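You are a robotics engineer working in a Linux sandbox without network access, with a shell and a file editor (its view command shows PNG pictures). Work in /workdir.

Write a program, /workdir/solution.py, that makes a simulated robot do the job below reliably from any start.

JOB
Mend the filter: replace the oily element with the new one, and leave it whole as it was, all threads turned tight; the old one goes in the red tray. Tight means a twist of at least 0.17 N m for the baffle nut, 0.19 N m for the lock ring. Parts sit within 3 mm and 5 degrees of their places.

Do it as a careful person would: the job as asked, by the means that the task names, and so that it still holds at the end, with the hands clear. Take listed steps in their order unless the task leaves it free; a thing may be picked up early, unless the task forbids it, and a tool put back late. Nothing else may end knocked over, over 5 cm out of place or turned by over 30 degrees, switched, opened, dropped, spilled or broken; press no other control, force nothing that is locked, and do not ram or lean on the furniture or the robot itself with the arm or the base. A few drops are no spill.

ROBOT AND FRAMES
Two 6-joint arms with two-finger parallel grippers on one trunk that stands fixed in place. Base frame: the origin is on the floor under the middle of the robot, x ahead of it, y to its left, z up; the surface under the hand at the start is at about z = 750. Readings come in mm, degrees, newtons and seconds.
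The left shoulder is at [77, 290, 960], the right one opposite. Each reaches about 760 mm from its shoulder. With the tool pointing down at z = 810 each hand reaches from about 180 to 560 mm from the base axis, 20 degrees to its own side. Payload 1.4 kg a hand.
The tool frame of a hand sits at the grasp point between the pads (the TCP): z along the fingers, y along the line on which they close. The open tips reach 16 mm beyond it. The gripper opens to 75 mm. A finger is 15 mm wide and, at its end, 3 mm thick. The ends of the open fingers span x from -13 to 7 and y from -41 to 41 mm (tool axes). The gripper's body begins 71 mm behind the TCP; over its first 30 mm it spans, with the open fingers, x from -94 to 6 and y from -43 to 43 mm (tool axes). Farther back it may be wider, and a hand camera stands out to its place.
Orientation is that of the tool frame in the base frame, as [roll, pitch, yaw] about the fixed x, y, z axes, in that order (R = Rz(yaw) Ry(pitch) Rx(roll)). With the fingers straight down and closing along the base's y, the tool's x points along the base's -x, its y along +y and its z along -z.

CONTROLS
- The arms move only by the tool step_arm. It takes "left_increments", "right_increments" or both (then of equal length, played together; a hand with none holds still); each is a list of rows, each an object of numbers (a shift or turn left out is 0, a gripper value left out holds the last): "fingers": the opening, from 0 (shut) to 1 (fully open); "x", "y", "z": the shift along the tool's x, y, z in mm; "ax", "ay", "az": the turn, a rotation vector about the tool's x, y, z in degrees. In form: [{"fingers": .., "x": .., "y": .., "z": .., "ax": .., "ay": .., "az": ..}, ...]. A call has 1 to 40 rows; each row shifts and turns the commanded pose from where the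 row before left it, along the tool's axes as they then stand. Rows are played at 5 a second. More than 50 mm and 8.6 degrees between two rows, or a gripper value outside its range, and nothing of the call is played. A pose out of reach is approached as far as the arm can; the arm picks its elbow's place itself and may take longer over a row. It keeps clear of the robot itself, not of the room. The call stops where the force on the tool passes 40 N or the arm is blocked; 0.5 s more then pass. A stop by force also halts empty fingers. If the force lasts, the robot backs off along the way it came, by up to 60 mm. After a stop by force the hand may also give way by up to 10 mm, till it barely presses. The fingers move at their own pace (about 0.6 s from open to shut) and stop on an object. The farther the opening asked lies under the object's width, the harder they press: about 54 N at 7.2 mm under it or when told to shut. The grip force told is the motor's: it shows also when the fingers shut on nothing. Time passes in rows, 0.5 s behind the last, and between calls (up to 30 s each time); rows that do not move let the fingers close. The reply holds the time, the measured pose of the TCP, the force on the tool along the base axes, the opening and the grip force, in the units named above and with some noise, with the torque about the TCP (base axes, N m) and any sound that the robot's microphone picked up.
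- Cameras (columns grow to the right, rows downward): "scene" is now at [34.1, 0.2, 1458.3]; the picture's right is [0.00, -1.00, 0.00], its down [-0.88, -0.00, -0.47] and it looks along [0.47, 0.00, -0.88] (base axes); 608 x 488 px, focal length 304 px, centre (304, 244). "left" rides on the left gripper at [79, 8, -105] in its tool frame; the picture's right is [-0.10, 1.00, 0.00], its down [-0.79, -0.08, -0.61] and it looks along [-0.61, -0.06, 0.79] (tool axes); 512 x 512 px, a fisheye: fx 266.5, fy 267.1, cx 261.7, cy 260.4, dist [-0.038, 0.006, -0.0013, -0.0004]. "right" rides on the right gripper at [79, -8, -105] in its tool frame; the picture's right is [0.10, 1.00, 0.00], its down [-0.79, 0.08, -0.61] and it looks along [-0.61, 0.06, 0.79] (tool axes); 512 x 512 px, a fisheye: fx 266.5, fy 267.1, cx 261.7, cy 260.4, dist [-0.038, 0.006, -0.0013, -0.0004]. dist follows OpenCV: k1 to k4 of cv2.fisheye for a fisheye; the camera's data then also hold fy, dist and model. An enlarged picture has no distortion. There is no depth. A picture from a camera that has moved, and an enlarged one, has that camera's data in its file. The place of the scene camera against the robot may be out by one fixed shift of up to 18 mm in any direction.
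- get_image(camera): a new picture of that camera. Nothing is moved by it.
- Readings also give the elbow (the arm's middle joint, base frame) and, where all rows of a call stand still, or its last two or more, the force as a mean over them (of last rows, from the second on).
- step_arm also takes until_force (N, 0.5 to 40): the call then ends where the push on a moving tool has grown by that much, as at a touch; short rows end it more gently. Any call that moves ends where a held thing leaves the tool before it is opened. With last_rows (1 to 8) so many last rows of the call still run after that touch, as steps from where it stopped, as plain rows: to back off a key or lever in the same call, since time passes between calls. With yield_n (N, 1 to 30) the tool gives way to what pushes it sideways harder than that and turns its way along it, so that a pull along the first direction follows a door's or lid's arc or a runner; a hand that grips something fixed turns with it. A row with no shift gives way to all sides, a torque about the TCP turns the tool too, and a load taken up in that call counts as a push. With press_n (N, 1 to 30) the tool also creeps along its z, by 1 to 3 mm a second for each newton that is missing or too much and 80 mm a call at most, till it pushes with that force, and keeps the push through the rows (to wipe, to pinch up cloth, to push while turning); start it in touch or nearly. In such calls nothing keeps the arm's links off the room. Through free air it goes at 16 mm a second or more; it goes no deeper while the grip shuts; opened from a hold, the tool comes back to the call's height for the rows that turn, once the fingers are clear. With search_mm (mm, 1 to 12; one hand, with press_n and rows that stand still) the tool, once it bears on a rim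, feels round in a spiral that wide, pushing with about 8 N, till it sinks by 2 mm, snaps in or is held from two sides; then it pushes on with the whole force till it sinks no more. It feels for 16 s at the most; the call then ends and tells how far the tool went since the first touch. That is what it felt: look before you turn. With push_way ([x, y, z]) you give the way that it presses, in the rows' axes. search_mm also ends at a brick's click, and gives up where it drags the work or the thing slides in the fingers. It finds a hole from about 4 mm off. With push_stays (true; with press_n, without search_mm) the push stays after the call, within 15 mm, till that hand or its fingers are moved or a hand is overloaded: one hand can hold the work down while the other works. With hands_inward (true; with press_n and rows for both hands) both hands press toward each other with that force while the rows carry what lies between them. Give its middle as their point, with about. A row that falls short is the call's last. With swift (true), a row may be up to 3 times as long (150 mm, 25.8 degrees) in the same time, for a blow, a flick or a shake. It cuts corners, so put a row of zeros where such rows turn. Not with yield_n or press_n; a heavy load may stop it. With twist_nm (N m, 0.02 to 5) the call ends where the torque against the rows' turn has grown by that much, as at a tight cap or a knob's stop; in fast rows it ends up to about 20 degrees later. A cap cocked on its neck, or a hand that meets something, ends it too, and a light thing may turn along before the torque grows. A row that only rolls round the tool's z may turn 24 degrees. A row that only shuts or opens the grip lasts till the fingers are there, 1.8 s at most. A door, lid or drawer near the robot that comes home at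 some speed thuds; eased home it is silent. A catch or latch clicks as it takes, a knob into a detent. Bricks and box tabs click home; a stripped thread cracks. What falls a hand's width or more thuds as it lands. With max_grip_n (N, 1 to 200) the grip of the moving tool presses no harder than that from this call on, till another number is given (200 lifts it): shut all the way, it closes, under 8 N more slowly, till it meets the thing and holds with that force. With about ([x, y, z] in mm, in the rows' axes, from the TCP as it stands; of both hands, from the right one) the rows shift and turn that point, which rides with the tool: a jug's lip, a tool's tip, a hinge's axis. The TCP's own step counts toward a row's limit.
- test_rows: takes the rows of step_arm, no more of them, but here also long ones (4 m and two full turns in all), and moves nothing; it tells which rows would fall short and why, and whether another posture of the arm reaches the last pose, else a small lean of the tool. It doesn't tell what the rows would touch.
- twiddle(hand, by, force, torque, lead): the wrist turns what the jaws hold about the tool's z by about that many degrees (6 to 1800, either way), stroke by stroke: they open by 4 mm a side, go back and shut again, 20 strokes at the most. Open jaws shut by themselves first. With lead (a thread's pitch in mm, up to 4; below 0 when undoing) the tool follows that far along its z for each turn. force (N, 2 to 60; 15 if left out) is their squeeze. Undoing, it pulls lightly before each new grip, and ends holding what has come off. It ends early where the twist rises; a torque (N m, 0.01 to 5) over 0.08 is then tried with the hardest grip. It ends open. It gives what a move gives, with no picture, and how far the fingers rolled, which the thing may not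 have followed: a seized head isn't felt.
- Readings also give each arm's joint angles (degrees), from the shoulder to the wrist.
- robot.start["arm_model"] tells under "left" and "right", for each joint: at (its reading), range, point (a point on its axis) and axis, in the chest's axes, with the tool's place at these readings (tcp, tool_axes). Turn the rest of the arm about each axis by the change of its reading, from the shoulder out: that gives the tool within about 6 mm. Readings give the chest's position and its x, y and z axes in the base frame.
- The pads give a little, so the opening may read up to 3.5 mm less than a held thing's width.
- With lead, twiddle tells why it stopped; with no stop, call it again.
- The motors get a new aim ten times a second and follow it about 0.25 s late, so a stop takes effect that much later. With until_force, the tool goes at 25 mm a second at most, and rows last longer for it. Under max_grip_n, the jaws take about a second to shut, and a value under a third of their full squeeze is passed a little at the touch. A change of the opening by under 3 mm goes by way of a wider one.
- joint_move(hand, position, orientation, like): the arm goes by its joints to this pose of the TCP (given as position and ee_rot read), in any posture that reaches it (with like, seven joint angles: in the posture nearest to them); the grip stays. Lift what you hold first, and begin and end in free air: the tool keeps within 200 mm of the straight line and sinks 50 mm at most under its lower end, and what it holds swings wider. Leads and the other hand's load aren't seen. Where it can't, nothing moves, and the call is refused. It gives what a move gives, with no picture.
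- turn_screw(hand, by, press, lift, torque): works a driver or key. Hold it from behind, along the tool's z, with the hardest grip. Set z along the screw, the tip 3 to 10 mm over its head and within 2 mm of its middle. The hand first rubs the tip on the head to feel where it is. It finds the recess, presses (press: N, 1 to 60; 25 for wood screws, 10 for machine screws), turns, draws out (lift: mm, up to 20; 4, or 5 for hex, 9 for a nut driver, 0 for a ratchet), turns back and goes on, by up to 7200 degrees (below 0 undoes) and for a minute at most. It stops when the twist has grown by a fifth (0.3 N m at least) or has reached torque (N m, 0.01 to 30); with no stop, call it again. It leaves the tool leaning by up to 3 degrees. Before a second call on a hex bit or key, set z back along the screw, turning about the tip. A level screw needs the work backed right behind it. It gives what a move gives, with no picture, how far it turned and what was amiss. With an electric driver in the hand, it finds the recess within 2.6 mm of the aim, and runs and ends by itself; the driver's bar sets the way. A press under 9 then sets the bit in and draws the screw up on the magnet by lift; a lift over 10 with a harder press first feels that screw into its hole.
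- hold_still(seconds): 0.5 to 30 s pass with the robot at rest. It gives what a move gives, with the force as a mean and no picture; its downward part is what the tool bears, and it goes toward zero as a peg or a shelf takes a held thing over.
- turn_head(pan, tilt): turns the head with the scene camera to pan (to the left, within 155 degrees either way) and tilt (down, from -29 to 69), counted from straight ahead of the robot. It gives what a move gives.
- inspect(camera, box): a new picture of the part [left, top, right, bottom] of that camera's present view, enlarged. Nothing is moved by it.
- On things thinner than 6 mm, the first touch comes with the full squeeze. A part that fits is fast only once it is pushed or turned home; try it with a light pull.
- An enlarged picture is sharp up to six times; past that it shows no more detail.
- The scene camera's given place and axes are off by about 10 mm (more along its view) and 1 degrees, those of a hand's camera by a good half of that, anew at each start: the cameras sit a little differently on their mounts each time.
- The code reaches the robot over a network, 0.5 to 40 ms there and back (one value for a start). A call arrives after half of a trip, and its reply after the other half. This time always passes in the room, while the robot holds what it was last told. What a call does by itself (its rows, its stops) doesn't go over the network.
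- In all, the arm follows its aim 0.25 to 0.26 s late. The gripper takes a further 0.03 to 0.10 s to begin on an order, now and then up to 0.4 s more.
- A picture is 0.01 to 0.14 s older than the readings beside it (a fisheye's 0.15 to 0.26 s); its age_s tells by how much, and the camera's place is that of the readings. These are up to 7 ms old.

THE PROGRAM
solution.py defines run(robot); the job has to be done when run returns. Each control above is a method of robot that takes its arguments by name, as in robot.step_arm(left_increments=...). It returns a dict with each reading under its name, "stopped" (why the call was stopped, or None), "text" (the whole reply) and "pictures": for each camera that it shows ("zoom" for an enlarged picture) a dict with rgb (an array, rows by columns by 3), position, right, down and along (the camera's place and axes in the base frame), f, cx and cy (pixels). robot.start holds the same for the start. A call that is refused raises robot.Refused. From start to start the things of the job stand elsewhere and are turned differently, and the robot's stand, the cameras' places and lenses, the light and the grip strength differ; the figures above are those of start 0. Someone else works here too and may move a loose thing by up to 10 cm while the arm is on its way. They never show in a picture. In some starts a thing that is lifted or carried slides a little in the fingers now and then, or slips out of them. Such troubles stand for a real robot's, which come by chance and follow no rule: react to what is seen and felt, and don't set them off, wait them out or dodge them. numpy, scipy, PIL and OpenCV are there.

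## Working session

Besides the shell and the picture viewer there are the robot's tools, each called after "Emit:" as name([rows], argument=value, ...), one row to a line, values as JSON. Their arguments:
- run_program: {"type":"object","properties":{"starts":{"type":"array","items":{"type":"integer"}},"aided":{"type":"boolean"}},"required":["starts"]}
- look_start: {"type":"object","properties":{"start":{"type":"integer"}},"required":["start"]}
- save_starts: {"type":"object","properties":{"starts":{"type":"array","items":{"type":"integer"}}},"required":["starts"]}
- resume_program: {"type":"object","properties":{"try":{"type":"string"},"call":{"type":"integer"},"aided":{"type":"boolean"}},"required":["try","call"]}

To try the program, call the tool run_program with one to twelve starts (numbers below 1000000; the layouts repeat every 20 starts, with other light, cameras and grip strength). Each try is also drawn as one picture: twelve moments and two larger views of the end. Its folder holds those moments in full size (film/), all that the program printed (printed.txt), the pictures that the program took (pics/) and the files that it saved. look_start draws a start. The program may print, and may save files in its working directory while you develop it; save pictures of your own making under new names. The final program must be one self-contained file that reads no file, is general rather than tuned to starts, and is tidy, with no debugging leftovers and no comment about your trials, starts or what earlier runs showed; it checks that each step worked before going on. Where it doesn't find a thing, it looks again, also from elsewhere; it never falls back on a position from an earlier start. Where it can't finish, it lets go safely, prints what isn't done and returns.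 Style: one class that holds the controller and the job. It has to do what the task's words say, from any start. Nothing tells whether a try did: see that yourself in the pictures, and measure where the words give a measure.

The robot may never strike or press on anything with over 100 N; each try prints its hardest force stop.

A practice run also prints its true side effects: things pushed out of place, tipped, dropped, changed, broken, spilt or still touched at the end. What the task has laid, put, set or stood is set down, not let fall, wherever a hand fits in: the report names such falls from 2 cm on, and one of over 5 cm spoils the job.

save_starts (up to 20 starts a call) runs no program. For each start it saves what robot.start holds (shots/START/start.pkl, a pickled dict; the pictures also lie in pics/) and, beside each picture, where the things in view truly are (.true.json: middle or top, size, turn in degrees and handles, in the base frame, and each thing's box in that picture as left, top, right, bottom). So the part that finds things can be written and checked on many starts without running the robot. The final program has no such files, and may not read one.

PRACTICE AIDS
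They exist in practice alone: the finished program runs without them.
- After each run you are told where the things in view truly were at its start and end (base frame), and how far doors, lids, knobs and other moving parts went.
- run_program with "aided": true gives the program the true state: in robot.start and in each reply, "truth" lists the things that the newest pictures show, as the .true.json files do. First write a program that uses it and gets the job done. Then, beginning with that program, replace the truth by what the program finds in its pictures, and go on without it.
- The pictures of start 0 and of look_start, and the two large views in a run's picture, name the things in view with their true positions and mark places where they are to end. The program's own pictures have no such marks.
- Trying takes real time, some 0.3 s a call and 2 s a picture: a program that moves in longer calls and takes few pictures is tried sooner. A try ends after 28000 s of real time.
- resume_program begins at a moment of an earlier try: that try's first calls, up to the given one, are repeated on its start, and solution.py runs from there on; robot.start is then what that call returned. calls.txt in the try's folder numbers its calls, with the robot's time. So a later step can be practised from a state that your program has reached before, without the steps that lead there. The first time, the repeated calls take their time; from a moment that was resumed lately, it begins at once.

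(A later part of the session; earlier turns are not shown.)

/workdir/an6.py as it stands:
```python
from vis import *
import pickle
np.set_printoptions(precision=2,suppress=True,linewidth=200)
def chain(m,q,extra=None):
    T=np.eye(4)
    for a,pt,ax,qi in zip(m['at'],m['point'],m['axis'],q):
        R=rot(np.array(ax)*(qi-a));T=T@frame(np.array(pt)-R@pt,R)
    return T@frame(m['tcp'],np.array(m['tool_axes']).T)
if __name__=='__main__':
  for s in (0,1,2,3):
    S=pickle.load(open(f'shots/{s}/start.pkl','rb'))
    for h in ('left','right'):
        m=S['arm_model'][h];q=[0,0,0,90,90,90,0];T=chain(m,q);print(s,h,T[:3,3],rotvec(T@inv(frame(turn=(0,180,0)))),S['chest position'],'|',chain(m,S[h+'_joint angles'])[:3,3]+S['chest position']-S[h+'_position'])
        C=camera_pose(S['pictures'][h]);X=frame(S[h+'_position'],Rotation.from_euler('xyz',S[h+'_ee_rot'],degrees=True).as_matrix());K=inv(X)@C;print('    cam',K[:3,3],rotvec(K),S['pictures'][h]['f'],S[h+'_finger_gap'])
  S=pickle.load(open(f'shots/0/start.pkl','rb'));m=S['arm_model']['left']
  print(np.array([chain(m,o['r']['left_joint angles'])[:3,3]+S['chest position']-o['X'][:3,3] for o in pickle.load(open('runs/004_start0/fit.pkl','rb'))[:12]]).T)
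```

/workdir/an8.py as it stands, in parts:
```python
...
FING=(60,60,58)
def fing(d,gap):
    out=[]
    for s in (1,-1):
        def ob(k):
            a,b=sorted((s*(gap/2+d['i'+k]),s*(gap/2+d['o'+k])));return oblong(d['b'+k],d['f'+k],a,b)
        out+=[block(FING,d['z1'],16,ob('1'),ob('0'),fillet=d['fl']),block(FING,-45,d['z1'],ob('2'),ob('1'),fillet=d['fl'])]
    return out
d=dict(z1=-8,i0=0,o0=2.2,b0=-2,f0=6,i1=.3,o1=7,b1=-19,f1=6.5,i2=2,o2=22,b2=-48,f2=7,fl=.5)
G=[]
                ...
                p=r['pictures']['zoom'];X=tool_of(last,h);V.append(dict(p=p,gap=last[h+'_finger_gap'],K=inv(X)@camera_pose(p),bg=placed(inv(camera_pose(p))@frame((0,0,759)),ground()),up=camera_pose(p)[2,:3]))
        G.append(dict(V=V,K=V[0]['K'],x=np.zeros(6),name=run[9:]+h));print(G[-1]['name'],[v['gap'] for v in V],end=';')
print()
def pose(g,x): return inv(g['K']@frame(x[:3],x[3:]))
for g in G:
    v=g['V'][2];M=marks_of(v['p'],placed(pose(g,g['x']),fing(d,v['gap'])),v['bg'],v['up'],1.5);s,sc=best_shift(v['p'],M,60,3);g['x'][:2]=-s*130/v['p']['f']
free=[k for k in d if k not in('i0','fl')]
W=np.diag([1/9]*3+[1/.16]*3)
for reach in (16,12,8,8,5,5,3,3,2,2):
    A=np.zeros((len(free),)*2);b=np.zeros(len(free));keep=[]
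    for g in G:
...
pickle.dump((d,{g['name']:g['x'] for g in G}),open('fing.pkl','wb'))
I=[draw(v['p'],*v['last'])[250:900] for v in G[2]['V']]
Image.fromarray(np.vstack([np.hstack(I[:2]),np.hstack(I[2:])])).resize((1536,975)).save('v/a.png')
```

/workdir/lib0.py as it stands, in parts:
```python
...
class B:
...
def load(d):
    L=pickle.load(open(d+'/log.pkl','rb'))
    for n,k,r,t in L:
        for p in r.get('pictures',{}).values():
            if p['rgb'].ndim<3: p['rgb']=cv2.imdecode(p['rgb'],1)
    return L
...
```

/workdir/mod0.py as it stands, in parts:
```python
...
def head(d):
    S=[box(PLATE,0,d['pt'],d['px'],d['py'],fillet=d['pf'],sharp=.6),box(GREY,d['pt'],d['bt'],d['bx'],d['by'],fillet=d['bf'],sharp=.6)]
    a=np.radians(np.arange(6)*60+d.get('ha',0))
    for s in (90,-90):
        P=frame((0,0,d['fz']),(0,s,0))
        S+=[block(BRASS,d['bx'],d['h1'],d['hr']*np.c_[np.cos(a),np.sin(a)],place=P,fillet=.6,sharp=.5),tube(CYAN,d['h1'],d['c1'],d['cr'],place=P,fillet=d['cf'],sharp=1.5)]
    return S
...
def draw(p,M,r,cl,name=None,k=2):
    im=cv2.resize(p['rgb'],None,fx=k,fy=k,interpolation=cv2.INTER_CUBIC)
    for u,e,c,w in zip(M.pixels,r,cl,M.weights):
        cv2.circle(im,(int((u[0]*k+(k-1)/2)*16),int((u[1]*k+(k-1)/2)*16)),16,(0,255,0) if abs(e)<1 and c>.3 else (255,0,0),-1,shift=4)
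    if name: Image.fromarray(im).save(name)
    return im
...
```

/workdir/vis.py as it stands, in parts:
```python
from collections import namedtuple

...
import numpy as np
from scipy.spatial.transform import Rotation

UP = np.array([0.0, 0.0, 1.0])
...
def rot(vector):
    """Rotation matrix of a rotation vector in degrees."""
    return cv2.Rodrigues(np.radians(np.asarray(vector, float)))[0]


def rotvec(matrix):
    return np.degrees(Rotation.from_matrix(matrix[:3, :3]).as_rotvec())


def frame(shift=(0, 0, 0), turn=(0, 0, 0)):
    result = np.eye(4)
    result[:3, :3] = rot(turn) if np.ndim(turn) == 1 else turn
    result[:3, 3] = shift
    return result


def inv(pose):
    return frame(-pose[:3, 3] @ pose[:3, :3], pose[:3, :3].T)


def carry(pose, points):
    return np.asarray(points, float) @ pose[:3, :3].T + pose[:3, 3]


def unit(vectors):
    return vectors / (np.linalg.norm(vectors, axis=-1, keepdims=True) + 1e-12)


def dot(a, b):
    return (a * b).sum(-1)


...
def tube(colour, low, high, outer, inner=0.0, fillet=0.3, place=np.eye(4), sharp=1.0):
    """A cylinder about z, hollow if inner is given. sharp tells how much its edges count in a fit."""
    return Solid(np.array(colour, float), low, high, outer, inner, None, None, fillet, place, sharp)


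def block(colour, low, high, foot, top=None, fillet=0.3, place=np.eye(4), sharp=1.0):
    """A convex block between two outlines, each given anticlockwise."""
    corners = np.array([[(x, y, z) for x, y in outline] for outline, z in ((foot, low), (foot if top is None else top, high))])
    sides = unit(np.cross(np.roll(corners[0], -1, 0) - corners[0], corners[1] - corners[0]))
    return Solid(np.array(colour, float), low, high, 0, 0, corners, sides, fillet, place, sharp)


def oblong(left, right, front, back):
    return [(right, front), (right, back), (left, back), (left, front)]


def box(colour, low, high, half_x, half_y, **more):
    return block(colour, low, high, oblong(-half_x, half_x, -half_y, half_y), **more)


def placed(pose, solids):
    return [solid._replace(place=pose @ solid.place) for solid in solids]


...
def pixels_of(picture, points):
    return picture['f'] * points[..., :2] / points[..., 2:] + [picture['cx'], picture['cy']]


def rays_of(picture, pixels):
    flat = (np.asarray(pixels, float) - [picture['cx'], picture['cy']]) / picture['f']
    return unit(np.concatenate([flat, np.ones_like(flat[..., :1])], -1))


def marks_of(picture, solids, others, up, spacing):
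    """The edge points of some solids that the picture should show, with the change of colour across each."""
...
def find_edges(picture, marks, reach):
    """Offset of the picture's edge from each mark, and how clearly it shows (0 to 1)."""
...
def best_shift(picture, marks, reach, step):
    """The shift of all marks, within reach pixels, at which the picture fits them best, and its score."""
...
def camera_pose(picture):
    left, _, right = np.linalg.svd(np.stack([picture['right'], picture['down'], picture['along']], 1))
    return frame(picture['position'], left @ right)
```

View /workdir/v/a.png

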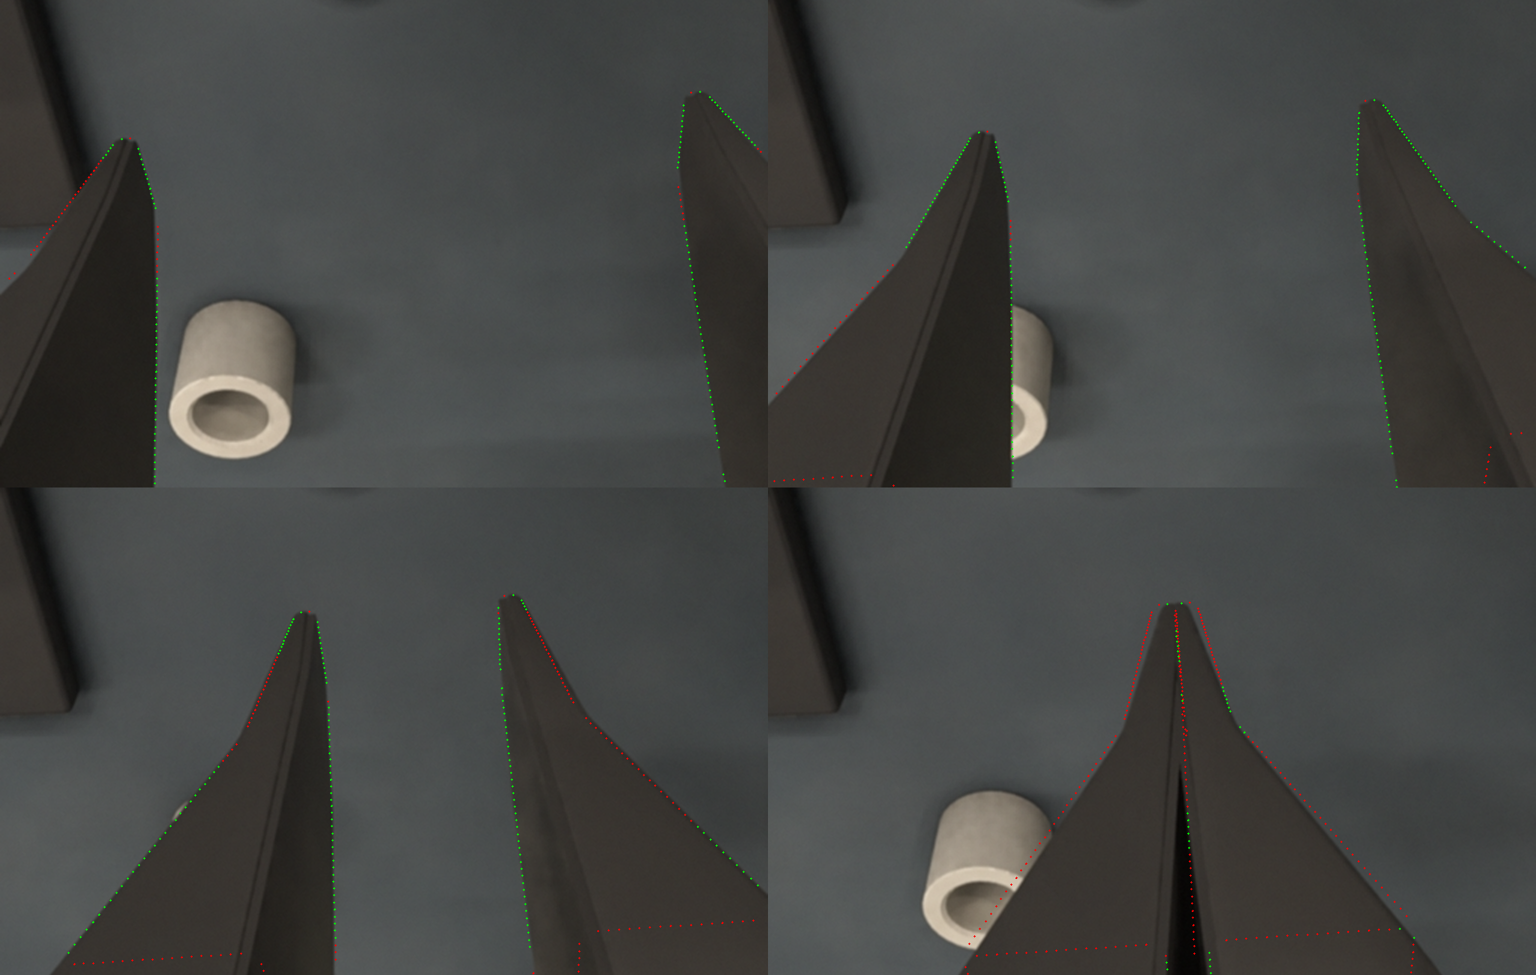

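```bash
cd /workdir; python3 - <<'EOF'
s=open('an8.py').read()
s=s.replace("G.append(dict(V=V,","V=V[:3];G.append(dict(V=V,").replace(";print(G[-1]['name'],[v['gap'] for v in V],end=';')","")
s=s.replace("block(FING,-45,","block(FING,-60,").replace("d=dict(z1=-8,i0=0,o0=2.2,b0=-2,f0=6,i1=.3,o1=7,b1=-19,f1=6.5,i2=2,o2=22,b2=-48,f2=7,fl=.5)","d=dict(z1=-14,i0=0,o0=2.6,b0=-7,f0=5.5,i1=.7,o1=6,b1=-30,f1=6.5,i2=2,o2=27,b2=-62,f2=7,fl=.5)")
a=s.index("for g in G:\n    v=g['V'][2]");b=s.index("free=[")
s=s[:a]+'''def init(g):
    best=None
    for dz in np.arange(-10,11,2.):
        x=np.array([0,0,dz,0,0,0.]);R=[]
        v=g['V'][2];M=marks_of(v['p'],placed(pose(g,x),fing(d,v['gap'])),v['bg'],v['up'],1.5);s,sc=best_shift(v['p'],M,66,3);x[:2]=-s*135/v['p']['f'];tot=0
        for v in g['V']:
            M=marks_of(v['p'],placed(pose(g,x),fing(d,v['gap'])),v['bg'],v['up'],1.5);tot+=best_shift(v['p'],M,6,3)[1]
        if best is None or tot>best[0]: best=(tot,x)
    g['x']=best[1]
for g in G: init(g)
'''+s[b:]
s=s.replace("for reach in (16,12,8,8,5,5,3,3,2,2):\n","for it,reach in enumerate((12,8,8,8,5,5,5,3,3,2,2)):\n    if it==3:\n        for g in G: init(g)\n")
s=s.replace("I=[draw(v['p'],*v['last'])[250:900] for v in G[2]['V']]","I=[draw(v['p'],*v['last'])[250:900] for v in G[2]['V'][1:]+G[1]['V'][1:]]")
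open('an8.py','w').write(s)
EOF
time python3 an8.py
```

```text
z1=-11.29 i0=0.00 o0=2.97 b0=-7.54 f0=5.39 i1=0.42 o1=7.72 b1=-28.87 f1=5.54 i2=5.26 o2=27.48 b2=-79.64 f2=6.31 fl=0.50
start0left [ 4.63  6.74  1.12 -0.43  0.28 -0.14] [0.64 0.67 0.75]
start0right [ 2.15 -0.57  2.82 -0.26  0.03  0.09] [0.88 0.9  0.97]
start1left [-4.29  0.14  0.55 -0.24  0.34 -0.12] [0.89 0.99 0.97]
start1right [ -4.59   3.6  -14.83  -0.5    0.35   0.41] [0.76 0.64 0.58]
start10left [  1.82   0.85 -15.13   0.4   -0.08   0.5 ] [0.88 0.93 0.93]
start10right [ 2.77  7.68  2.41  0.2  -0.55  0.22] [0.79 0.8  0.83]
start12left [ 1.26 -7.24  2.14  0.31 -0.34 -0.  ] [0.94 0.95 0.98]
start12right [ 0.34  3.1  -0.66 -0.26 -0.11 -0.18] [0.7  0.75 0.85]
start16left [ 4.21  0.78 -2.96  0.   -0.    0.6 ] [0.92 0.96 0.94]
start16right [-1.52  2.43 -3.01  0.16  0.1  -0.14] [0.73 0.84 0.88]
start18left [-0.   -3.68  4.18 -0.36  0.42  0.04] [0.88 0.91 0.9 ]
start18right [ 2.04 -2.17 -0.    0.99 -0.01 -0.  ] [0.75 0.8  0.93]
start20left [ 1.68  0.06  3.3  -0.19  0.11 -0.19] [0.91 0.93 0.97]
start20right [-0.57  4.45 11.4   0.18  0.11 -0.38] [0.83 0.69 0.77]
start21left [-1.28 -6.56  4.51 -0.21  0.07 -0.4 ] [0.87 0.96 0.89]
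start21right [2.32 0.41 8.05 0.09 0.54 0.09] [0.72 0.65 0.83]
start27left [-2.33 -2.02  0.19 -0.21 -0.18  1.  ] [0.92 0.93 0.93]
start27right [ 2.99  1.3  -5.8   0.08 -0.01  0.08] [0.78 0.88 0.85]
start30left [-3.19  0.15 -0.61 -0.54 -0.05  0.02] [0.91 0.84 0.99]
start30right [ 1.65 -3.21 11.71 -0.57 -0.49 -0.45] [0.7  0.68 0.9 ]
start36left [ 4.13 -4.74  0.31 -0.09 -0.29  0.03] [0.92 0.97 0.96]
start36right [ 0.   -0.42  1.78  0.42  0.09  0.16] [0.84 0.87 0.85]
start7left [  4.13   1.26 -15.26   0.13   0.09   0.36] [0.91 0.86 0.91]
start7right [-2.68 -1.78  2.06  0.39 -0.22  0.29] [0.82 0.84 0.78]
[0.22 0.26 0.14 0.13 0.09 0.08] [ 0.65  0.02 -0.07 -0.02  0.01  0.08] [2.67 3.6  6.9  0.36 0.26 0.33]
real	1m16.809s
user	1m10.714s
sys	0m1.516s
```

View /workdir/v/a.png

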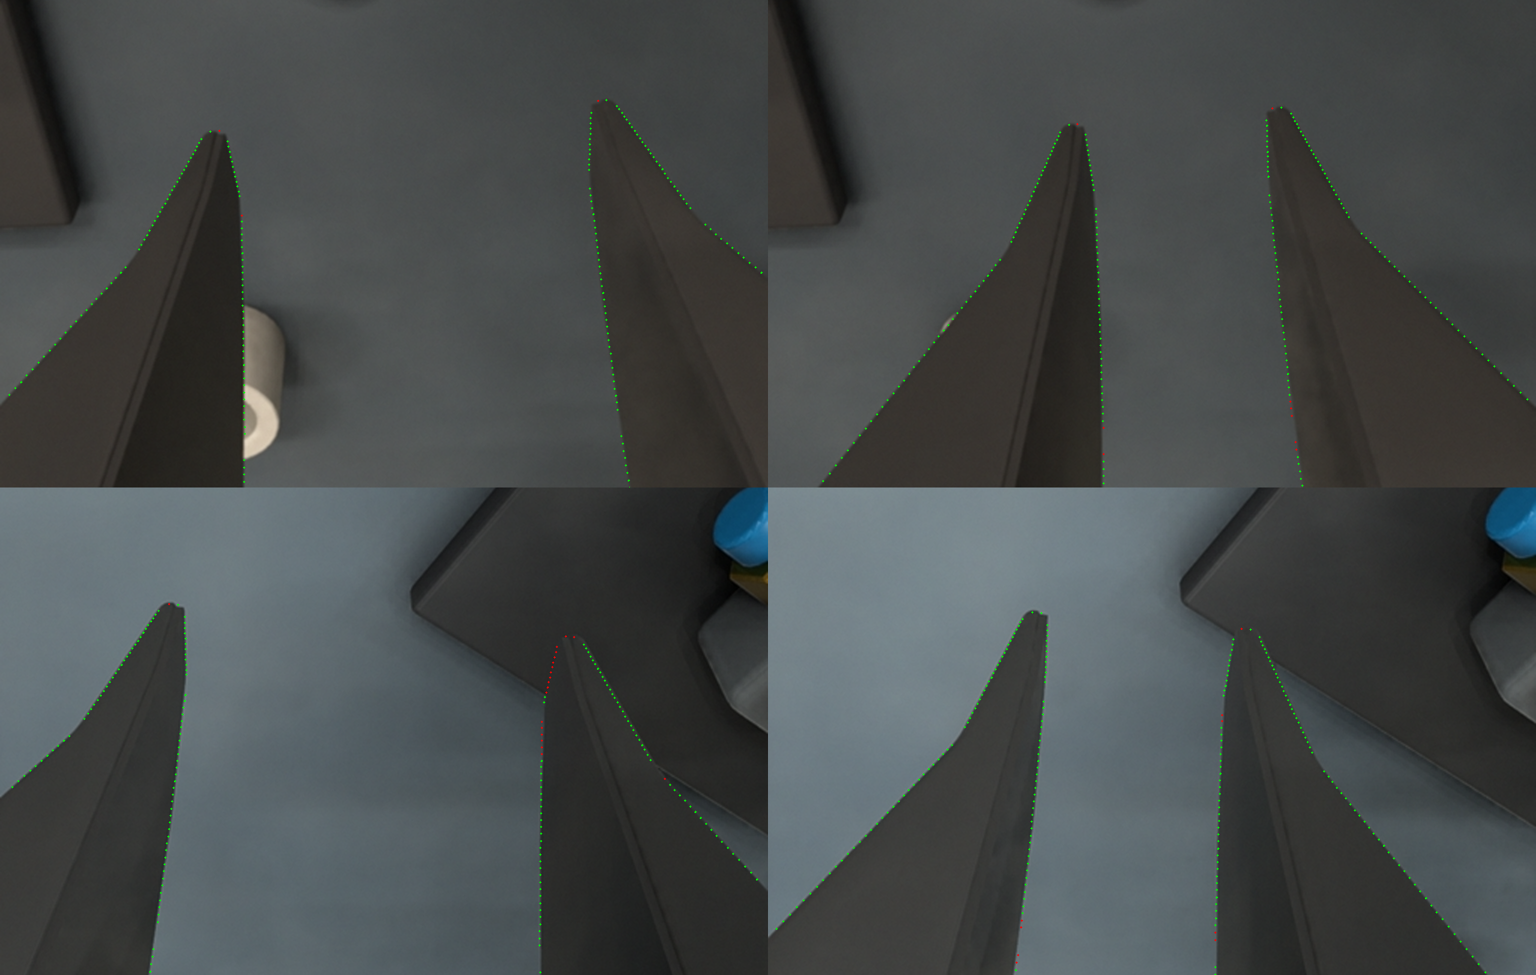

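```bash
cd /workdir
cat > an9.py <<'EOF'
from mod0 import *
from an6 import chain
from lib0 import load
np.set_printoptions(precision=2,suppress=True,linewidth=220)
J=[0,1,3,4,5,6]
def ik(m,T,q):
    q=np.array(q,float);B=frame((0,0,960))
    for i in range(8):
        def e(q): X=B@chain(m,q);return np.r_[X[:3,3]-T[:3,3],rotvec(X@inv(T))]
        r=e(q);Jm=np.stack([(e(q+np.eye(7)[j]*1e-3)-r)/1e-3 for j in J],1);q[J]-=np.linalg.solve(Jm,r)
    return q
if __name__=='__main__':
  L=load('runs/004_start0');S=L[0][2];m=S['arm_model']['left'];C=frame((0,0,960))@chain(m,m['at']);qp=np.array(m['at']);n0=0
  for n,k,r,tag in L:
    if n=='step_arm' and 'left_increments' in k:
        for row in k['left_increments']: C=C@frame([row.get(a,0) for a in 'xyz'],[row.get(a,0) for a in('ax','ay','az')])
        if 'reach' in r['text']: print('REACH')
    if n=='hold_still':
        q=np.array(r['left_joint angles']);qc=ik(m,C,q);n0+=1
        if n0<=15 or 22<n0<39: print(f'{tag:7s}','move',(qc-qp)[J],'cmd-read',(qc-q)[J],'F',np.array(r['left_contact_force']),C[:3,3]-r['left_position'])
        qp=qc
EOF
python3 an9.py
```

```text
yaw0    move [  8.64  26.38 -18.65  -7.62  -0.41 -29.38] cmd-read [ 0.29  0.92 -0.94 -0.2  -0.18 -0.37] F [-3.1  4.4 -1.1] [ 1.61 -4.33 -3.29]
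yaw30   move [-2.57 -0.4   1.42 -1.1  -0.2  26.71] cmd-read [-0.28  0.22  0.18 -0.2  -0.28  0.33] F [ 1.8 -1.8  1.2] [ 0.16  1.14 -2.58]
yaw60   move [-2.97 -4.43  7.07 -2.22 -0.07 28.3 ] cmd-read [-0.34 -0.92  0.55 -0.52 -0.26  0.34] F [ 4.1 -2.9  1. ] [1.3  0.83 3.23]
yaw90   move [-1.22 -5.92  7.73 -2.89 -0.04 28.87] cmd-read [-0.26 -0.93  0.58 -0.41 -0.1   0.2 ] F [ 3.5 -2.4  0. ] [1.06 1.21 3.84]
yaw60   move [  1.22   4.79  -7.56   2.75   0.22 -29.01] cmd-read [ 0.36  0.76 -0.58  0.34  0.12 -0.31] F [-4.6  2.3 -0.6] [-0.65 -2.19 -2.36]
yaw30   move [  2.99   5.35  -7.02   2.92   0.12 -28.13] cmd-read [ 0.24  0.7  -0.5   0.16  0.14 -0.34] F [-5.   4.5 -1.2] [ 0.17 -1.14 -2.47]
yaw0    move [  2.79   1.33  -2.16   0.8    0.11 -27.04] cmd-read [ 0.23  0.63 -0.26  0.26  0.05 -0.28] F [-2.2  1.7  0.4] [-1.32 -1.14 -2.97]
yaw-30  move [  3.02  -1.47   2.57  -0.89  -0.13 -27.1 ] cmd-read [ 0.25 -0.64  0.41 -0.13 -0.08 -0.28] F [ 3.2 -3.   0.6] [-1.43 -1.12  2.45]
yaw-60  move [  2.32  -4.87   6.44  -2.55  -0.04 -27.61] cmd-read [ 0.27 -1.01  0.64 -0.29 -0.13 -0.39] F [ 4.3 -2.9  0.5] [-1.45 -1.    3.75]
yaw-90  move [  1.11  -5.25   7.75  -2.78  -0.04 -29.01] cmd-read [ 0.19 -0.96  0.69 -0.57 -0.16 -0.2 ] F [ 2.9 -3.4  0.9] [-0.86 -1.59  3.24]
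yaw-60  move [-1.18  4.84 -7.36  2.22 -0.09 29.09] cmd-read [-0.29  0.67 -0.47  0.15 -0.05  0.49] F [-3.4  1.9 -0.7] [ 1.44  0.8  -2.34]
yaw0    move [-5.78  6.59 -9.16  3.86  0.11 55.38] cmd-read [-0.27  0.56 -0.63  0.21  0.06  0.27] F [-2.7  1.3 -0.8] [ 1.98  0.15 -1.45]
pos     move [  0.09   0.36 -12.2   11.74   0.1   -0.13] cmd-read [-0.08  0.52 -1.23  0.65  0.16  0.14] F [-3.3  2.9 -1.7] [ 2.03 -0.72  1.35]
pos     move [  4.55 -10.64  16.18  -5.83   0.01   4.23] cmd-read [ 0.17 -0.82  0.45 -0.18  0.17  0.27] F [ 5.4 -4.2  2.2] [-1.58  0.1   3.28]
pos     move [ -9.82   0.98  -2.05   0.56  -0.06 -10.04] cmd-read [-0.34 -0.34 -0.8   0.18  0.01 -0.58] F [-1.8  0.3 -2.2] [3.42 0.99 4.81]
REACH
stepx   move [ 0.   -0.2   0.34 -0.14  0.    0.  ] cmd-read [ 0.88  2.99 -4.72  2.37 -0.51  0.61] F [-5.4  3.6 -1.1] [  1.78 -11.23  -0.7 ]
stepx   move [ 0.   -0.2   0.34 -0.14  0.    0.  ] cmd-read [ 0.88  2.88 -4.38  2.33 -0.51  0.61] F [ 2.4 -2.4  1.2] [  1.18 -10.77  -0.8 ]
stepx   move [ 0.   -0.2   0.34 -0.14  0.    0.  ] cmd-read [ 0.88  2.68 -4.14  2.2  -0.51  0.61] F [ 0.2 -2.2  0.4] [  0.39 -10.81  -0.61]
stepx   move [ 0.   -0.2   0.33 -0.13  0.    0.  ] cmd-read [ 0.88  2.48 -4.11  2.06 -0.51  0.71] F [ 2.2 -2.2  0.8] [  0.9  -11.15   0.59]
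stepx   move [-0.    0.2  -0.33  0.13 -0.   -0.  ] cmd-read [ 0.98  2.68 -4.44  2.2  -0.51  0.71] F [ 0.1 -1.2  0.5] [  1.39 -11.71   0.69]
stepx   move [-0.    0.2  -0.34  0.14 -0.   -0.  ] cmd-read [ 0.98  2.78 -4.68  2.23 -0.51  0.71] F [-2.6  2.  -1. ] [  1.88 -12.17   0.7 ]
stepx   move [-0.    0.2  -0.34  0.14 -0.   -0.  ] cmd-read [ 0.98  2.99 -5.02  2.37 -0.51  0.71] F [-2.3  0.8 -1.4] [  2.38 -12.63   0.6 ]
stepx   move [-0.    0.2  -0.34  0.14 -0.   -0.  ] cmd-read [ 0.97  3.09 -4.96  2.4  -0.51  0.71] F [-5.1  3.6 -1.9] [  1.87 -12.39  -0.1 ]
stepx   move [-0.    0.2  -0.34  0.14 -0.   -0.  ] cmd-read [ 0.97  3.29 -5.3   2.54 -0.51  0.71] F [-4.5  3.7 -1.6] [  2.36 -12.85  -0.09]
stepx   move [-0.    0.21 -0.35  0.14 -0.   -0.  ] cmd-read [ 0.97  3.3  -5.35  2.68 -0.51  0.7 ] F [-5.2  3.3 -0.6] [  2.75 -12.61  -0.29]
stepx   move [-0.    0.21 -0.35  0.14 -0.   -0.  ] cmd-read [ 0.97  3.41 -5.49  2.72 -0.51  0.7 ] F [-4.9  2.6 -0.7] [  2.54 -12.67  -0.08]
stepx   move [-0.    0.21 -0.35  0.14 -0.   -0.  ] cmd-read [ 0.97  3.31 -5.24  2.57 -0.41  0.7 ] F [-4.4  2.5 -1.9] [  2.14 -12.63  -0.78]
stepx   move [ 0.   -0.21  0.35 -0.14  0.    0.  ] cmd-read [ 0.97  3.11 -4.89  2.52 -0.41  0.7 ] F [-4.4  2.3 -0.6] [  1.54 -12.07  -0.78]
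stepx   move [ 0.   -0.21  0.35 -0.14  0.    0.  ] cmd-read [ 0.97  3.   -4.55  2.38 -0.41  0.7 ] F [-1.6  1.5 -0.6] [  1.05 -11.51  -0.79]
stepx   move [ 0.   -0.21  0.35 -0.14  0.    0.  ] cmd-read [ 0.97  2.79 -4.3   2.24 -0.41  0.71] F [ 1.4 -2.3  1.9] [  0.56 -11.35  -0.59]
stepx   move [ 0.   -0.2   0.34 -0.14  0.    0.  ] cmd-read [ 0.97  2.59 -4.06  2.1  -0.41  0.71] F [ 2.3 -1.7  1. ] [  0.07 -10.99  -0.6 ]
```

```bash
cd /workdir
cat >> vis.py <<'EOF'


def agreement(marks, residuals, clarity):
    """The share of a model's edges that the picture bears out."""
    return float(marks.weights @ (clarity / (1 + (residuals / 1.5) ** 4)) / (marks.weights.sum() + 1e-9))


def refine(views, pose, spread, reaches=(10, 6, 4, 2.5, 2.5), anchor=None):
    """Fits a body's pose to the edges in some pictures. Each view is (picture, solids, other solids in the room).

    spread is how far (mm, degrees, in the body's axes) the pose may be expected to lie from anchor.
    Returns the pose and its agreement with the pictures.
    """
    anchor, stiffness = pose if anchor is None else anchor, 1 / np.square(spread)
    quality = 0.0
    for reach in reaches:
        found = []
        for picture, solids, others in views:
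            to_camera = inv(picture['pose'])
            marks = marks_in(picture, pose, solids, others, 5)
            if len(marks.points) >= 12:
                offsets, clarity = find_edges(picture, marks, reach)
                found.append((picture, to_camera, marks, carry(inv(to_camera @ pose), marks.points), offsets, clarity))
        if not found:
            return pose, 0.0
        for _ in range(4):
            drift = inv(anchor) @ pose
            matrix, gradient, scores = np.diag(stiffness), stiffness * np.r_[drift[:3, 3], rotvec(drift)], []
            for picture, to_camera, marks, points, offsets, clarity in found:
                seen = carry(to_camera @ pose, points)
                residuals = dot(pixels_of(picture, seen) - marks.pixels, marks.normals) - offsets
                across = np.c_[marks.normals, -dot(marks.normals, seen[:, :2]) / seen[:, 2]] * picture['f'] / seen[:, 2:]
                across = across @ (to_camera @ pose)[:3, :3]
                jacobian = np.c_[across, np.radians(np.cross(points, across))]
                weights = 0.5 * clarity * marks.weights / (1 + (4 * residuals / reach) ** 2)
                matrix += jacobian.T @ (jacobian * weights[:, None])
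                gradient += jacobian.T @ (weights * residuals)
                scores.append(agreement(marks, residuals, clarity))
            step = -np.linalg.solve(matrix, gradient)
            pose, quality = pose @ frame(step[:3], step[3:]), float(np.mean(scores))
    return pose, quality


def marks_in(picture, pose, solids, others, apart):
    """Marks of a body at a pose in the room, about so many pixels apart."""
    to_camera = inv(picture['pose'])
    spacing = apart * np.linalg.norm((to_camera @ pose)[:3, 3]) / picture['f']
    return marks_of(picture, placed(to_camera @ pose, solids), placed(to_camera, others), to_camera[:3, 2], spacing)


def search(view, guesses, reach, step=4):
    """Slides each guessed pose across the picture, by up to reach pixels. Returns (score, pose), best first."""
    picture, solids, others = view
    results = []
    for guess in guesses:
        marks = marks_in(picture, guess, solids, others, 9)
        if len(marks.points) >= 12:
            shift, score = best_shift(picture, marks, reach, step)
            middle, camera = marks.pixels.mean(0), picture['pose']
            swing = frame(turn=np.degrees(np.cross(rays_of(picture, middle), rays_of(picture, middle + shift))))
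            results.append((score, camera @ swing @ inv(camera) @ guess))
    return sorted(results, key=lambda result: -result[0])
EOF
cat > ctl.py <<'EOF'


# ------------------------------------------------------- the things of the job
BOARD_Z = 759.0
BOARD, STEEL, ALLOY, BRASS, CYAN = (100, 118, 130), (72, 73, 73), (130, 136, 140), (170, 130, 35), (50, 150, 215)
BLACK, ORANGE, CLEAR, FINGER = (48, 48, 50), (215, 115, 50), (190, 205, 205), (60, 60, 58)
GROUND = [box(BOARD, BOARD_Z - 9, BOARD_Z, 2000, 2000)]
HEXAGON = [(10 * np.sin(a), -10 * np.cos(a)) for a in np.radians(range(0, 360, 60))]
HEAD = [box(STEEL, 0, 10, 80, 60, fillet=1.7, sharp=0.6), box(ALLOY, 10, 39.6, 27.6, 27.6, fillet=2, sharp=0.6)]
for port in (frame((0, 0, 24.9), (0, 90, 0)), frame((0, 0, 24.9), (0, -90, 0))):
    HEAD += [block(BRASS, 27.6, 40, HEXAGON, place=port, fillet=0.6, sharp=0.5),
             tube(CYAN, 40, 47.9, 6.5, place=port, fillet=0.6, sharp=1.5)]
TOP = [tube(BLACK, 44, 64, 29.5, 22.5, fillet=0.8, sharp=0.3), tube(ORANGE, 64, 101, 23.55, 21.5, fillet=0.1, sharp=1.5),
       tube(CLEAR, 54, 110.6, 20.9, sharp=0.3)]


def fingers(gap):
    """Both fingers in the tool frame."""
    solids = []
    for side in (1, -1):
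        tip, knuckle, root = (oblong(back, front, *sorted((side * (gap / 2 + inner), side * (gap / 2 + outer))))
                              for back, front, inner, outer in ((-7.5, 5.4, 0, 2.97), (-28.9, 5.5, 0.42, 7.7), (-79.6, 6.3, 5.26, 27.5)))
        solids += [block(FINGER, -11.3, 16, knuckle, tip, fillet=0.5), block(FINGER, -60, -11.3, root, knuckle, fillet=0.5)]
    return solids


def hand_pose(point, heading, lean=0.0):
    """The tool pointing down at a point, its camera looking along a heading; lean tips the fingers that way."""
    return frame(point, rot((0, 0, heading)) @ rot((0, 180 - lean, 0)))


def raised(pose, height):
    return frame(height * UP) @ pose


# ------------------------------------------------------------------ the arms
JOINTS = [0, 1, 3, 4, 5, 6]
FRICTION_LAG = np.array([0.27, 0.6, 0.55, 0.22, 0.12, 0.3])
GEAR_PLAY = np.array([0.2, 0, 0, 0, 0, 0])


def forward(arm, angles):
    """Tool pose at some joint angles, and its change (mm, degrees) for a degree of each joint."""
    pose, axes, points = arm.chest, [], []
    for point, axis, change in zip(arm.points, arm.axes, angles - arm.zero):
        axes.append(pose[:3, :3] @ axis)
        points.append(carry(pose, point))
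        turn = rot(axis * change)
        pose = pose @ frame(point - turn @ point, turn)
    pose = pose @ arm.tool
    return pose, np.vstack([np.radians(np.cross(axes, pose[:3, 3] - np.array(points))).T, np.transpose(axes)])


def true_pose(arm, angles):
    return arm.base @ forward(arm, angles + arm.offsets)[0]


def solve(arm, pose, angles, margin=1.0):
    """Joint readings, near the given ones, that truly put the tool at a pose; None if it is out of reach."""
    goal = inv(arm.base) @ pose
    for _ in range(20):
        now, jacobian = forward(arm, angles + arm.offsets)
        error = np.r_[goal[:3, 3] - now[:3, 3], rotvec(goal @ inv(now))]
        if abs(error).max() < 0.01:
            inside = np.all((angles > arm.limits[:, 0] + margin) & (angles < arm.limits[:, 1] - margin))
            return angles if inside else None
        step = np.linalg.solve(jacobian.T @ jacobian + 1e-4 * np.eye(6), jacobian.T @ error)
        angles = angles + step * min(1, 25 / abs(step).max())
    return None


def between(start, end, share):
    return frame(start[:3, 3] + share * (end[:3, 3] - start[:3, 3]), start[:3, :3] @ rot(share * rotvec(inv(start) @ end)))


class Trouble(Exception):
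    """A step of the job could not be done."""


class FilterJob:
    def __init__(self, robot):
        self.robot, self.reading = robot, robot.start
        self.arms = {side: self.make_arm(side) for side in ('left', 'right')}
        self.head = None

    def make_arm(self, side):
        model, lens = self.reading['arm_model'][side], self.reading['pictures'][side]
        arm = SimpleNamespace(
            side=side, lens=lens, chest=frame(self.reading['chest position']),
            zero=np.array(model['at'])[JOINTS], limits=np.array(model['range'])[JOINTS],
            points=np.array(model['point'])[JOINTS], axes=unit(np.array(model['axis'])[JOINTS]),
            tool=frame(model['tcp'], Rotation.from_matrix(np.transpose(model['tool_axes'])).as_matrix()),
            base=np.eye(4), offsets=np.zeros(6), lag=np.zeros(6), play=np.zeros(6),
            angles=np.array(self.reading[side + '_joint angles'])[JOINTS])
        arm.mount = inv(self.read_pose(arm)) @ camera_pose(lens)
        return arm

    # ------------------------------------------------------------- readings
    def call(self, name, **arguments):
        reply = getattr(self.robot, name)(**arguments)
        if 'left_position' in reply:
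            self.reading = reply
            for arm in self.arms.values():
                angles = np.array(reply[arm.side + '_joint angles'])[JOINTS]
                angles = solve_read(arm, self.read_pose(arm), angles)
                arm.play = np.clip(arm.play + angles - arm.angles, -GEAR_PLAY, GEAR_PLAY)
                arm.angles = angles
        return reply

    def read_pose(self, arm):
        turn = Rotation.from_euler('xyz', self.reading[arm.side + '_ee_rot'], degrees=True).as_matrix()
        return frame(self.reading[arm.side + '_position'], turn)

    def tool(self, arm):
        return true_pose(arm, arm.angles - arm.play)

    def gap(self, arm):
        return self.reading[arm.side + '_finger_gap']

    def force(self, arm):
        return np.array(self.reading[arm.side + '_contact_force'])

    # --------------------------------------------------------------- motion
    def follow(self, arm, poses, rest=1, **options):
        """Plays one row for each true pose. Each joint's aim is put ahead by its friction and play."""
        links, lag, play = arm.angles - arm.play, arm.lag, arm.play
        start, aims = arm.angles, [arm.angles + arm.lag]
        for pose in poses:
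            ahead = solve(arm, pose, links)
            if ahead is None:
                raise Trouble(f'the {arm.side} hand cannot reach {pose[:3, 3].round()}')
            way = np.where(abs(ahead - links) > 0.04, np.sign(ahead - links), 0)
            lag, play = np.where(way, way * FRICTION_LAG, lag), np.where(way, way * GEAR_PLAY, play)
            links = np.where(way, ahead, links)
            aims.append(links + play + lag)
        steps = [forward(arm, aim)[0] for aim in aims]
        steps = [inv(before) @ after for before, after in zip(steps, steps[1:])]
        rows = [dict(zip(('x', 'y', 'z', 'ax', 'ay', 'az'), map(float, np.r_[step[:3, 3], rotvec(step)]))) for step in steps]
        reply = self.call('step_arm', **{arm.side + '_increments': rows + [{}] * rest}, **options)
        arm.lag = np.clip(aims[-1] - arm.angles, -FRICTION_LAG, FRICTION_LAG)
        return reply

    def move(self, arm, pose, pace=25.0, **options):
        """A straight move at about pace mm a row."""
        start = self.tool(arm)
        count = max(np.linalg.norm(pose[:3, 3] - start[:3, 3]) / pace, np.linalg.norm(rotvec(inv(start) @ pose)) / 6)
        count = min(max(1, int(np.ceil(count))), 38)
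        return self.follow(arm, [between(start, pose, (i + 1) / count) for i in range(count)], **options)

    def settle(self, arm, pose, tolerance=0.6, tries=5):
        for _ in range(tries):
            error = inv(pose) @ self.tool(arm)
            if np.linalg.norm(error[:3, 3]) < tolerance and np.linalg.norm(rotvec(error)) < 0.6:
                break
            self.move(arm, pose, 8)

    def open_to(self, arm, gap, **options):
        return self.call('step_arm', **{arm.side + '_increments': [{'fingers': float(np.clip(gap / 75.8, 0, 1))}]}, **options)

    # ------------------------------------------------------------- pictures
    def zoom(self, arm, point, half_width):
        """An enlarged picture from a hand's camera that covers so many mm on either side of a point."""
        camera, lens = self.tool(arm) @ arm.mount, arm.lens
        seen = carry(inv(camera), point)
        corners = seen + half_width * np.array([(1, 0, 0), (-1, 0, 0), (0, 1, 0), (0, -1, 0)])
        off_axis = np.hypot(corners[:, 0], corners[:, 1])
        angle = np.arctan2(off_axis, corners[:, 2])
        bent = angle * np.polyval(np.r_[lens['dist'][::-1], 1], angle ** 2)
        pixels = corners[:, :2] * (bent / off_axis)[:, None] * [lens['f'], lens['fy']] + [lens['cx'], lens['cy']]
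        window = np.clip(np.r_[pixels.min(0), pixels.max(0)], 0, 511)
        self.call('hold_still', seconds=0.5)
        picture = dict(self.call('inspect', camera=arm.side, box=[int(edge) for edge in window])['pictures']['zoom'])
        picture['pose'] = self.tool(arm) @ arm.mount
        return picture

    def own_fingers(self, arm):
        return placed(self.tool(arm), fingers(self.gap(arm)))

    # ---------------------------------------------------------- calibration
    def find_mount(self, arm):
        """Finds where the camera truly sits on the hand, from how it sees the fingers."""
        views = []
        for gap in (25, 62):
            self.open_to(arm, gap)
            picture = self.zoom(arm, carry(self.tool(arm), (0, 0, 4)), 50)
            views.append((picture, fingers(self.gap(arm)), GROUND))
        tool, camera = self.tool(arm), views[-1][0]['pose']
        views = [(dict(picture, pose=camera), placed(inv(arm.mount), solids), others) for picture, solids, others in views]
        results = []
        for depth in range(-18, 19, 4):
            swung = search(views[0], [camera @ frame((0, 0, depth))], 80, 3)[0][1]
            shift = carry(inv(camera) @ swung, (0, 0, 135)) - (0, 0, 135)
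            results.append(refine(views, camera @ frame(shift), (4, 4, 8, 0.35, 0.35, 0.35), (10, 6, 4), camera))
        pose, quality = refine(views, max(results, key=lambda result: result[1])[0], (4, 4, 8, 0.35, 0.35, 0.35), (4, 2.5, 2.5), camera)
        print('mount', (inv(pose) @ camera)[:3, 3].round(2), rotvec(inv(pose) @ camera).round(2), round(quality, 2))
        if quality > 0.55:
            arm.mount = arm.mount @ inv(pose) @ camera
        return quality > 0.55

    def see_head(self, arm, solids, rough=False, held=()):
        picture = self.zoom(arm, carry(self.head, (0, 0, 30)), 125 if rough else 100)
        view = (picture, solids, GROUND + self.own_fingers(arm) + list(held))
        if rough:
            guesses = [raised(self.head @ frame(turn=(0, 0, yaw)), height) for yaw in (-6, 0, 6) for height in (-10, 0, 10)]
            results = [refine([(picture, solids, placed(guess @ frame((0, 0, -BOARD_Z)), GROUND) + view[2][1:])], guess, (20, 20, 20, 4, 4, 6), (14, 10, 6, 4, 2.5, 2.5))
                       for _, guess in search(view, guesses, 100)[:3]]
            return max(results, key=lambda result: result[1])
        return refine([view], self.head, (3, 3, 1.5, 0.4, 0.4, 1))

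    def calibrate(self, arm, sights):
        """Fits the arm's joint offsets and place to sights of the filter head: (joint angles, head in the tool frame)."""
        middle = frame((0, 0, 80))

        def misfit(values):
            arm.offsets, arm.base = values[:6], shoulder @ frame(values[6:9], values[9:12]) @ inv(shoulder)
            errors = [inv(self.head @ middle) @ true_pose(arm, angles) @ frame(turn=values[12:]) @ head @ middle for angles, head in sights]
            errors = [np.r_[error[:3, 3] / 0.5, rotvec(error) / 0.15] for error in errors]
            return np.r_[np.ravel(errors), values / np.repeat([2.5, 2.5, 25, 0.7, 0.2], 3)]

        shoulder = frame(carry(arm.chest, arm.points[0]))
        fit = least_squares(misfit, np.zeros(15), loss='soft_l1')
        errors = misfit(fit.x)[:-15].reshape(-1, 6)
        print('calib', fit.x.round(2), (errors.std(0) * np.repeat([0.5, 0.15], 3)).round(2))
        return fit.x[12:]


def solve_read(arm, pose, angles):
    """Sharpens the joint readings with the tool's reading, which has finer steps."""
    now, jacobian = forward(arm, angles)
    error = np.r_[pose[:3, 3] - now[:3, 3], rotvec(pose @ inv(now))]
    weights = np.repeat([1 / 0.1, 1 / 0.05], 3) ** 2
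    return angles + np.linalg.solve(jacobian.T @ (jacobian * weights[:, None]) + np.eye(6) / 0.07 ** 2, jacobian.T @ (weights * error))
EOF
sed -i 's/^from collections import namedtuple/from collections import namedtuple\nfrom types import SimpleNamespace/; s/^from scipy.spatial.transform import Rotation/from scipy.optimize import least_squares\nfrom scipy.spatial.transform import Rotation/' vis.py
cat > dev.py <<'EOF'


# ---- DEV
import pickle
np.set_printoptions(precision=2, suppress=True, linewidth=200)
class Log:
    def __init__(s,robot):
        s._r=robot;s.start=robot.start;s.Refused=robot.Refused;s.log=[('start',{},robot.start,'')];s.tag='';s.n=0
    def __getattr__(s,n):
        f=getattr(s._r,n)
        def g(**k):
            r=f(**k);s.n+=1
            q=dict(r);q['pictures']={c:dict(p,rgb=cv2.imencode('.png',p['rgb'])[1]) for c,p in r.get('pictures',{}).items()}
            s.log.append((n,k,q,s.tag));return r
        return g
    def save(s): pickle.dump(s.log,open('log.pkl','wb'))
def truth(r,name):
    for t in r.get('truth',[]):
        if t['name']==name: return t
def extra(r):
    return ' | '.join(l for l in r['text'].split('\n') if not l.startswith(('left_','right_','chest','head pan','clock')) and 'allow a turn' not in l)
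def run(robot):
    robot=Log(robot)
    try: experiment(robot)
    finally: robot.save()
EOF
cat > mk.py <<'EOF'
import sys
open('solution.py','w').write(''.join(open(f).read() for f in ['vis.py','ctl.py','dev.py']+sys.argv[1:]))
EOF
cat > e1.py <<'EOF'
def prepare(J,robot):
    t=truth(robot.start,'filter head');J.head=frame(t['centre'][:2]+[BOARD_Z],(0,0,t['yaw']));F=J.head[:3,3]
    L,R=J.arms['left'],J.arms['right']
    J.move(R,hand_pose((280,-330,1000),0))
    az=np.degrees(np.arctan2(F[1]-300,F[0]-60))
    J.move(L,hand_pose(F+(-110,110,190),30));J.move(L,hand_pose(F+(-110,110,110),30));J.find_mount(L)
    J.move(L,hand_pose(F+(-110,110,170),30));J.open_to(L,75)
    sights=[]
    for d,yaw,lean in (((0,0,160),0,0),((0,0,150),70,0),((-40,40,190),20,0),((-20,-30,150),-20,15),((0,0,150),-70,0),((-50,0,150),-20,0)):
        J.move(L,hand_pose(F+d,az+yaw,lean))
        pose,q=J.see_head(L,HEAD+TOP,rough=len(sights)<2);e=inv(J.head)@pose;print(e[:3,3],rotvec(e),q)
        sights.append((L.angles-L.play,inv(J.tool(L))@pose));turn=J.calibrate(L,sights)
    return L,R,F,az
def tr(J,robot,names):
    r=J.call('get_image',camera='scene');r2=J.call('get_image',camera='left');T={t['name']:t for t in r['truth']+r2['truth']}
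    print('  truth',robot.n,[(n,T[n]['centre'],T[n]['yaw'],T[n]['tilt']) for n in names if n in T])
def experiment(robot):
    J=FilterJob(robot);L,R,F,az=prepare(J,robot)
    G=hand_pose(F+(0,0,62),az)
    J.move(L,raised(G,85));J.settle(L,raised(G,80))
    pose,q=J.see_head(L,HEAD+TOP);e=inv(J.head)@pose;print(e[:3,3],rotvec(e),q)
    G=hand_pose(carry(pose,(0,0,62)),az)
    for h in (60,40,20,8,0):
        J.move(L,raised(G,h),8);e=inv(raised(G,h))@J.tool(L);print(h,e[:3,3],rotvec(e),J.force(L))
    pose,q=J.see_head(L,HEAD+TOP);e=inv(J.head)@pose;print(e[:3,3],rotvec(e),q)
    r=J.open_to(L,0,max_grip_n=30);print(robot.n,J.gap(L),extra(r),J.force(L));J.zoom(L,F+(0,0,60),50)
    for i in range(6):
        r=J.call('twiddle',hand='left',by=-180,force=30,lead=-2);e=inv(G)@J.tool(L);print(robot.n,r['clock'],extra(r),e[:3,3],rotvec(e),J.gap(L),J.force(L))
        tr(J,robot,['filter head','lock ring','bowl guard'])
        if J.gap(L)<62: break
    J.zoom(L,F+(0,0,60),50)
EOF
python3 mk.py e1.py
```

```text
(no output)
```

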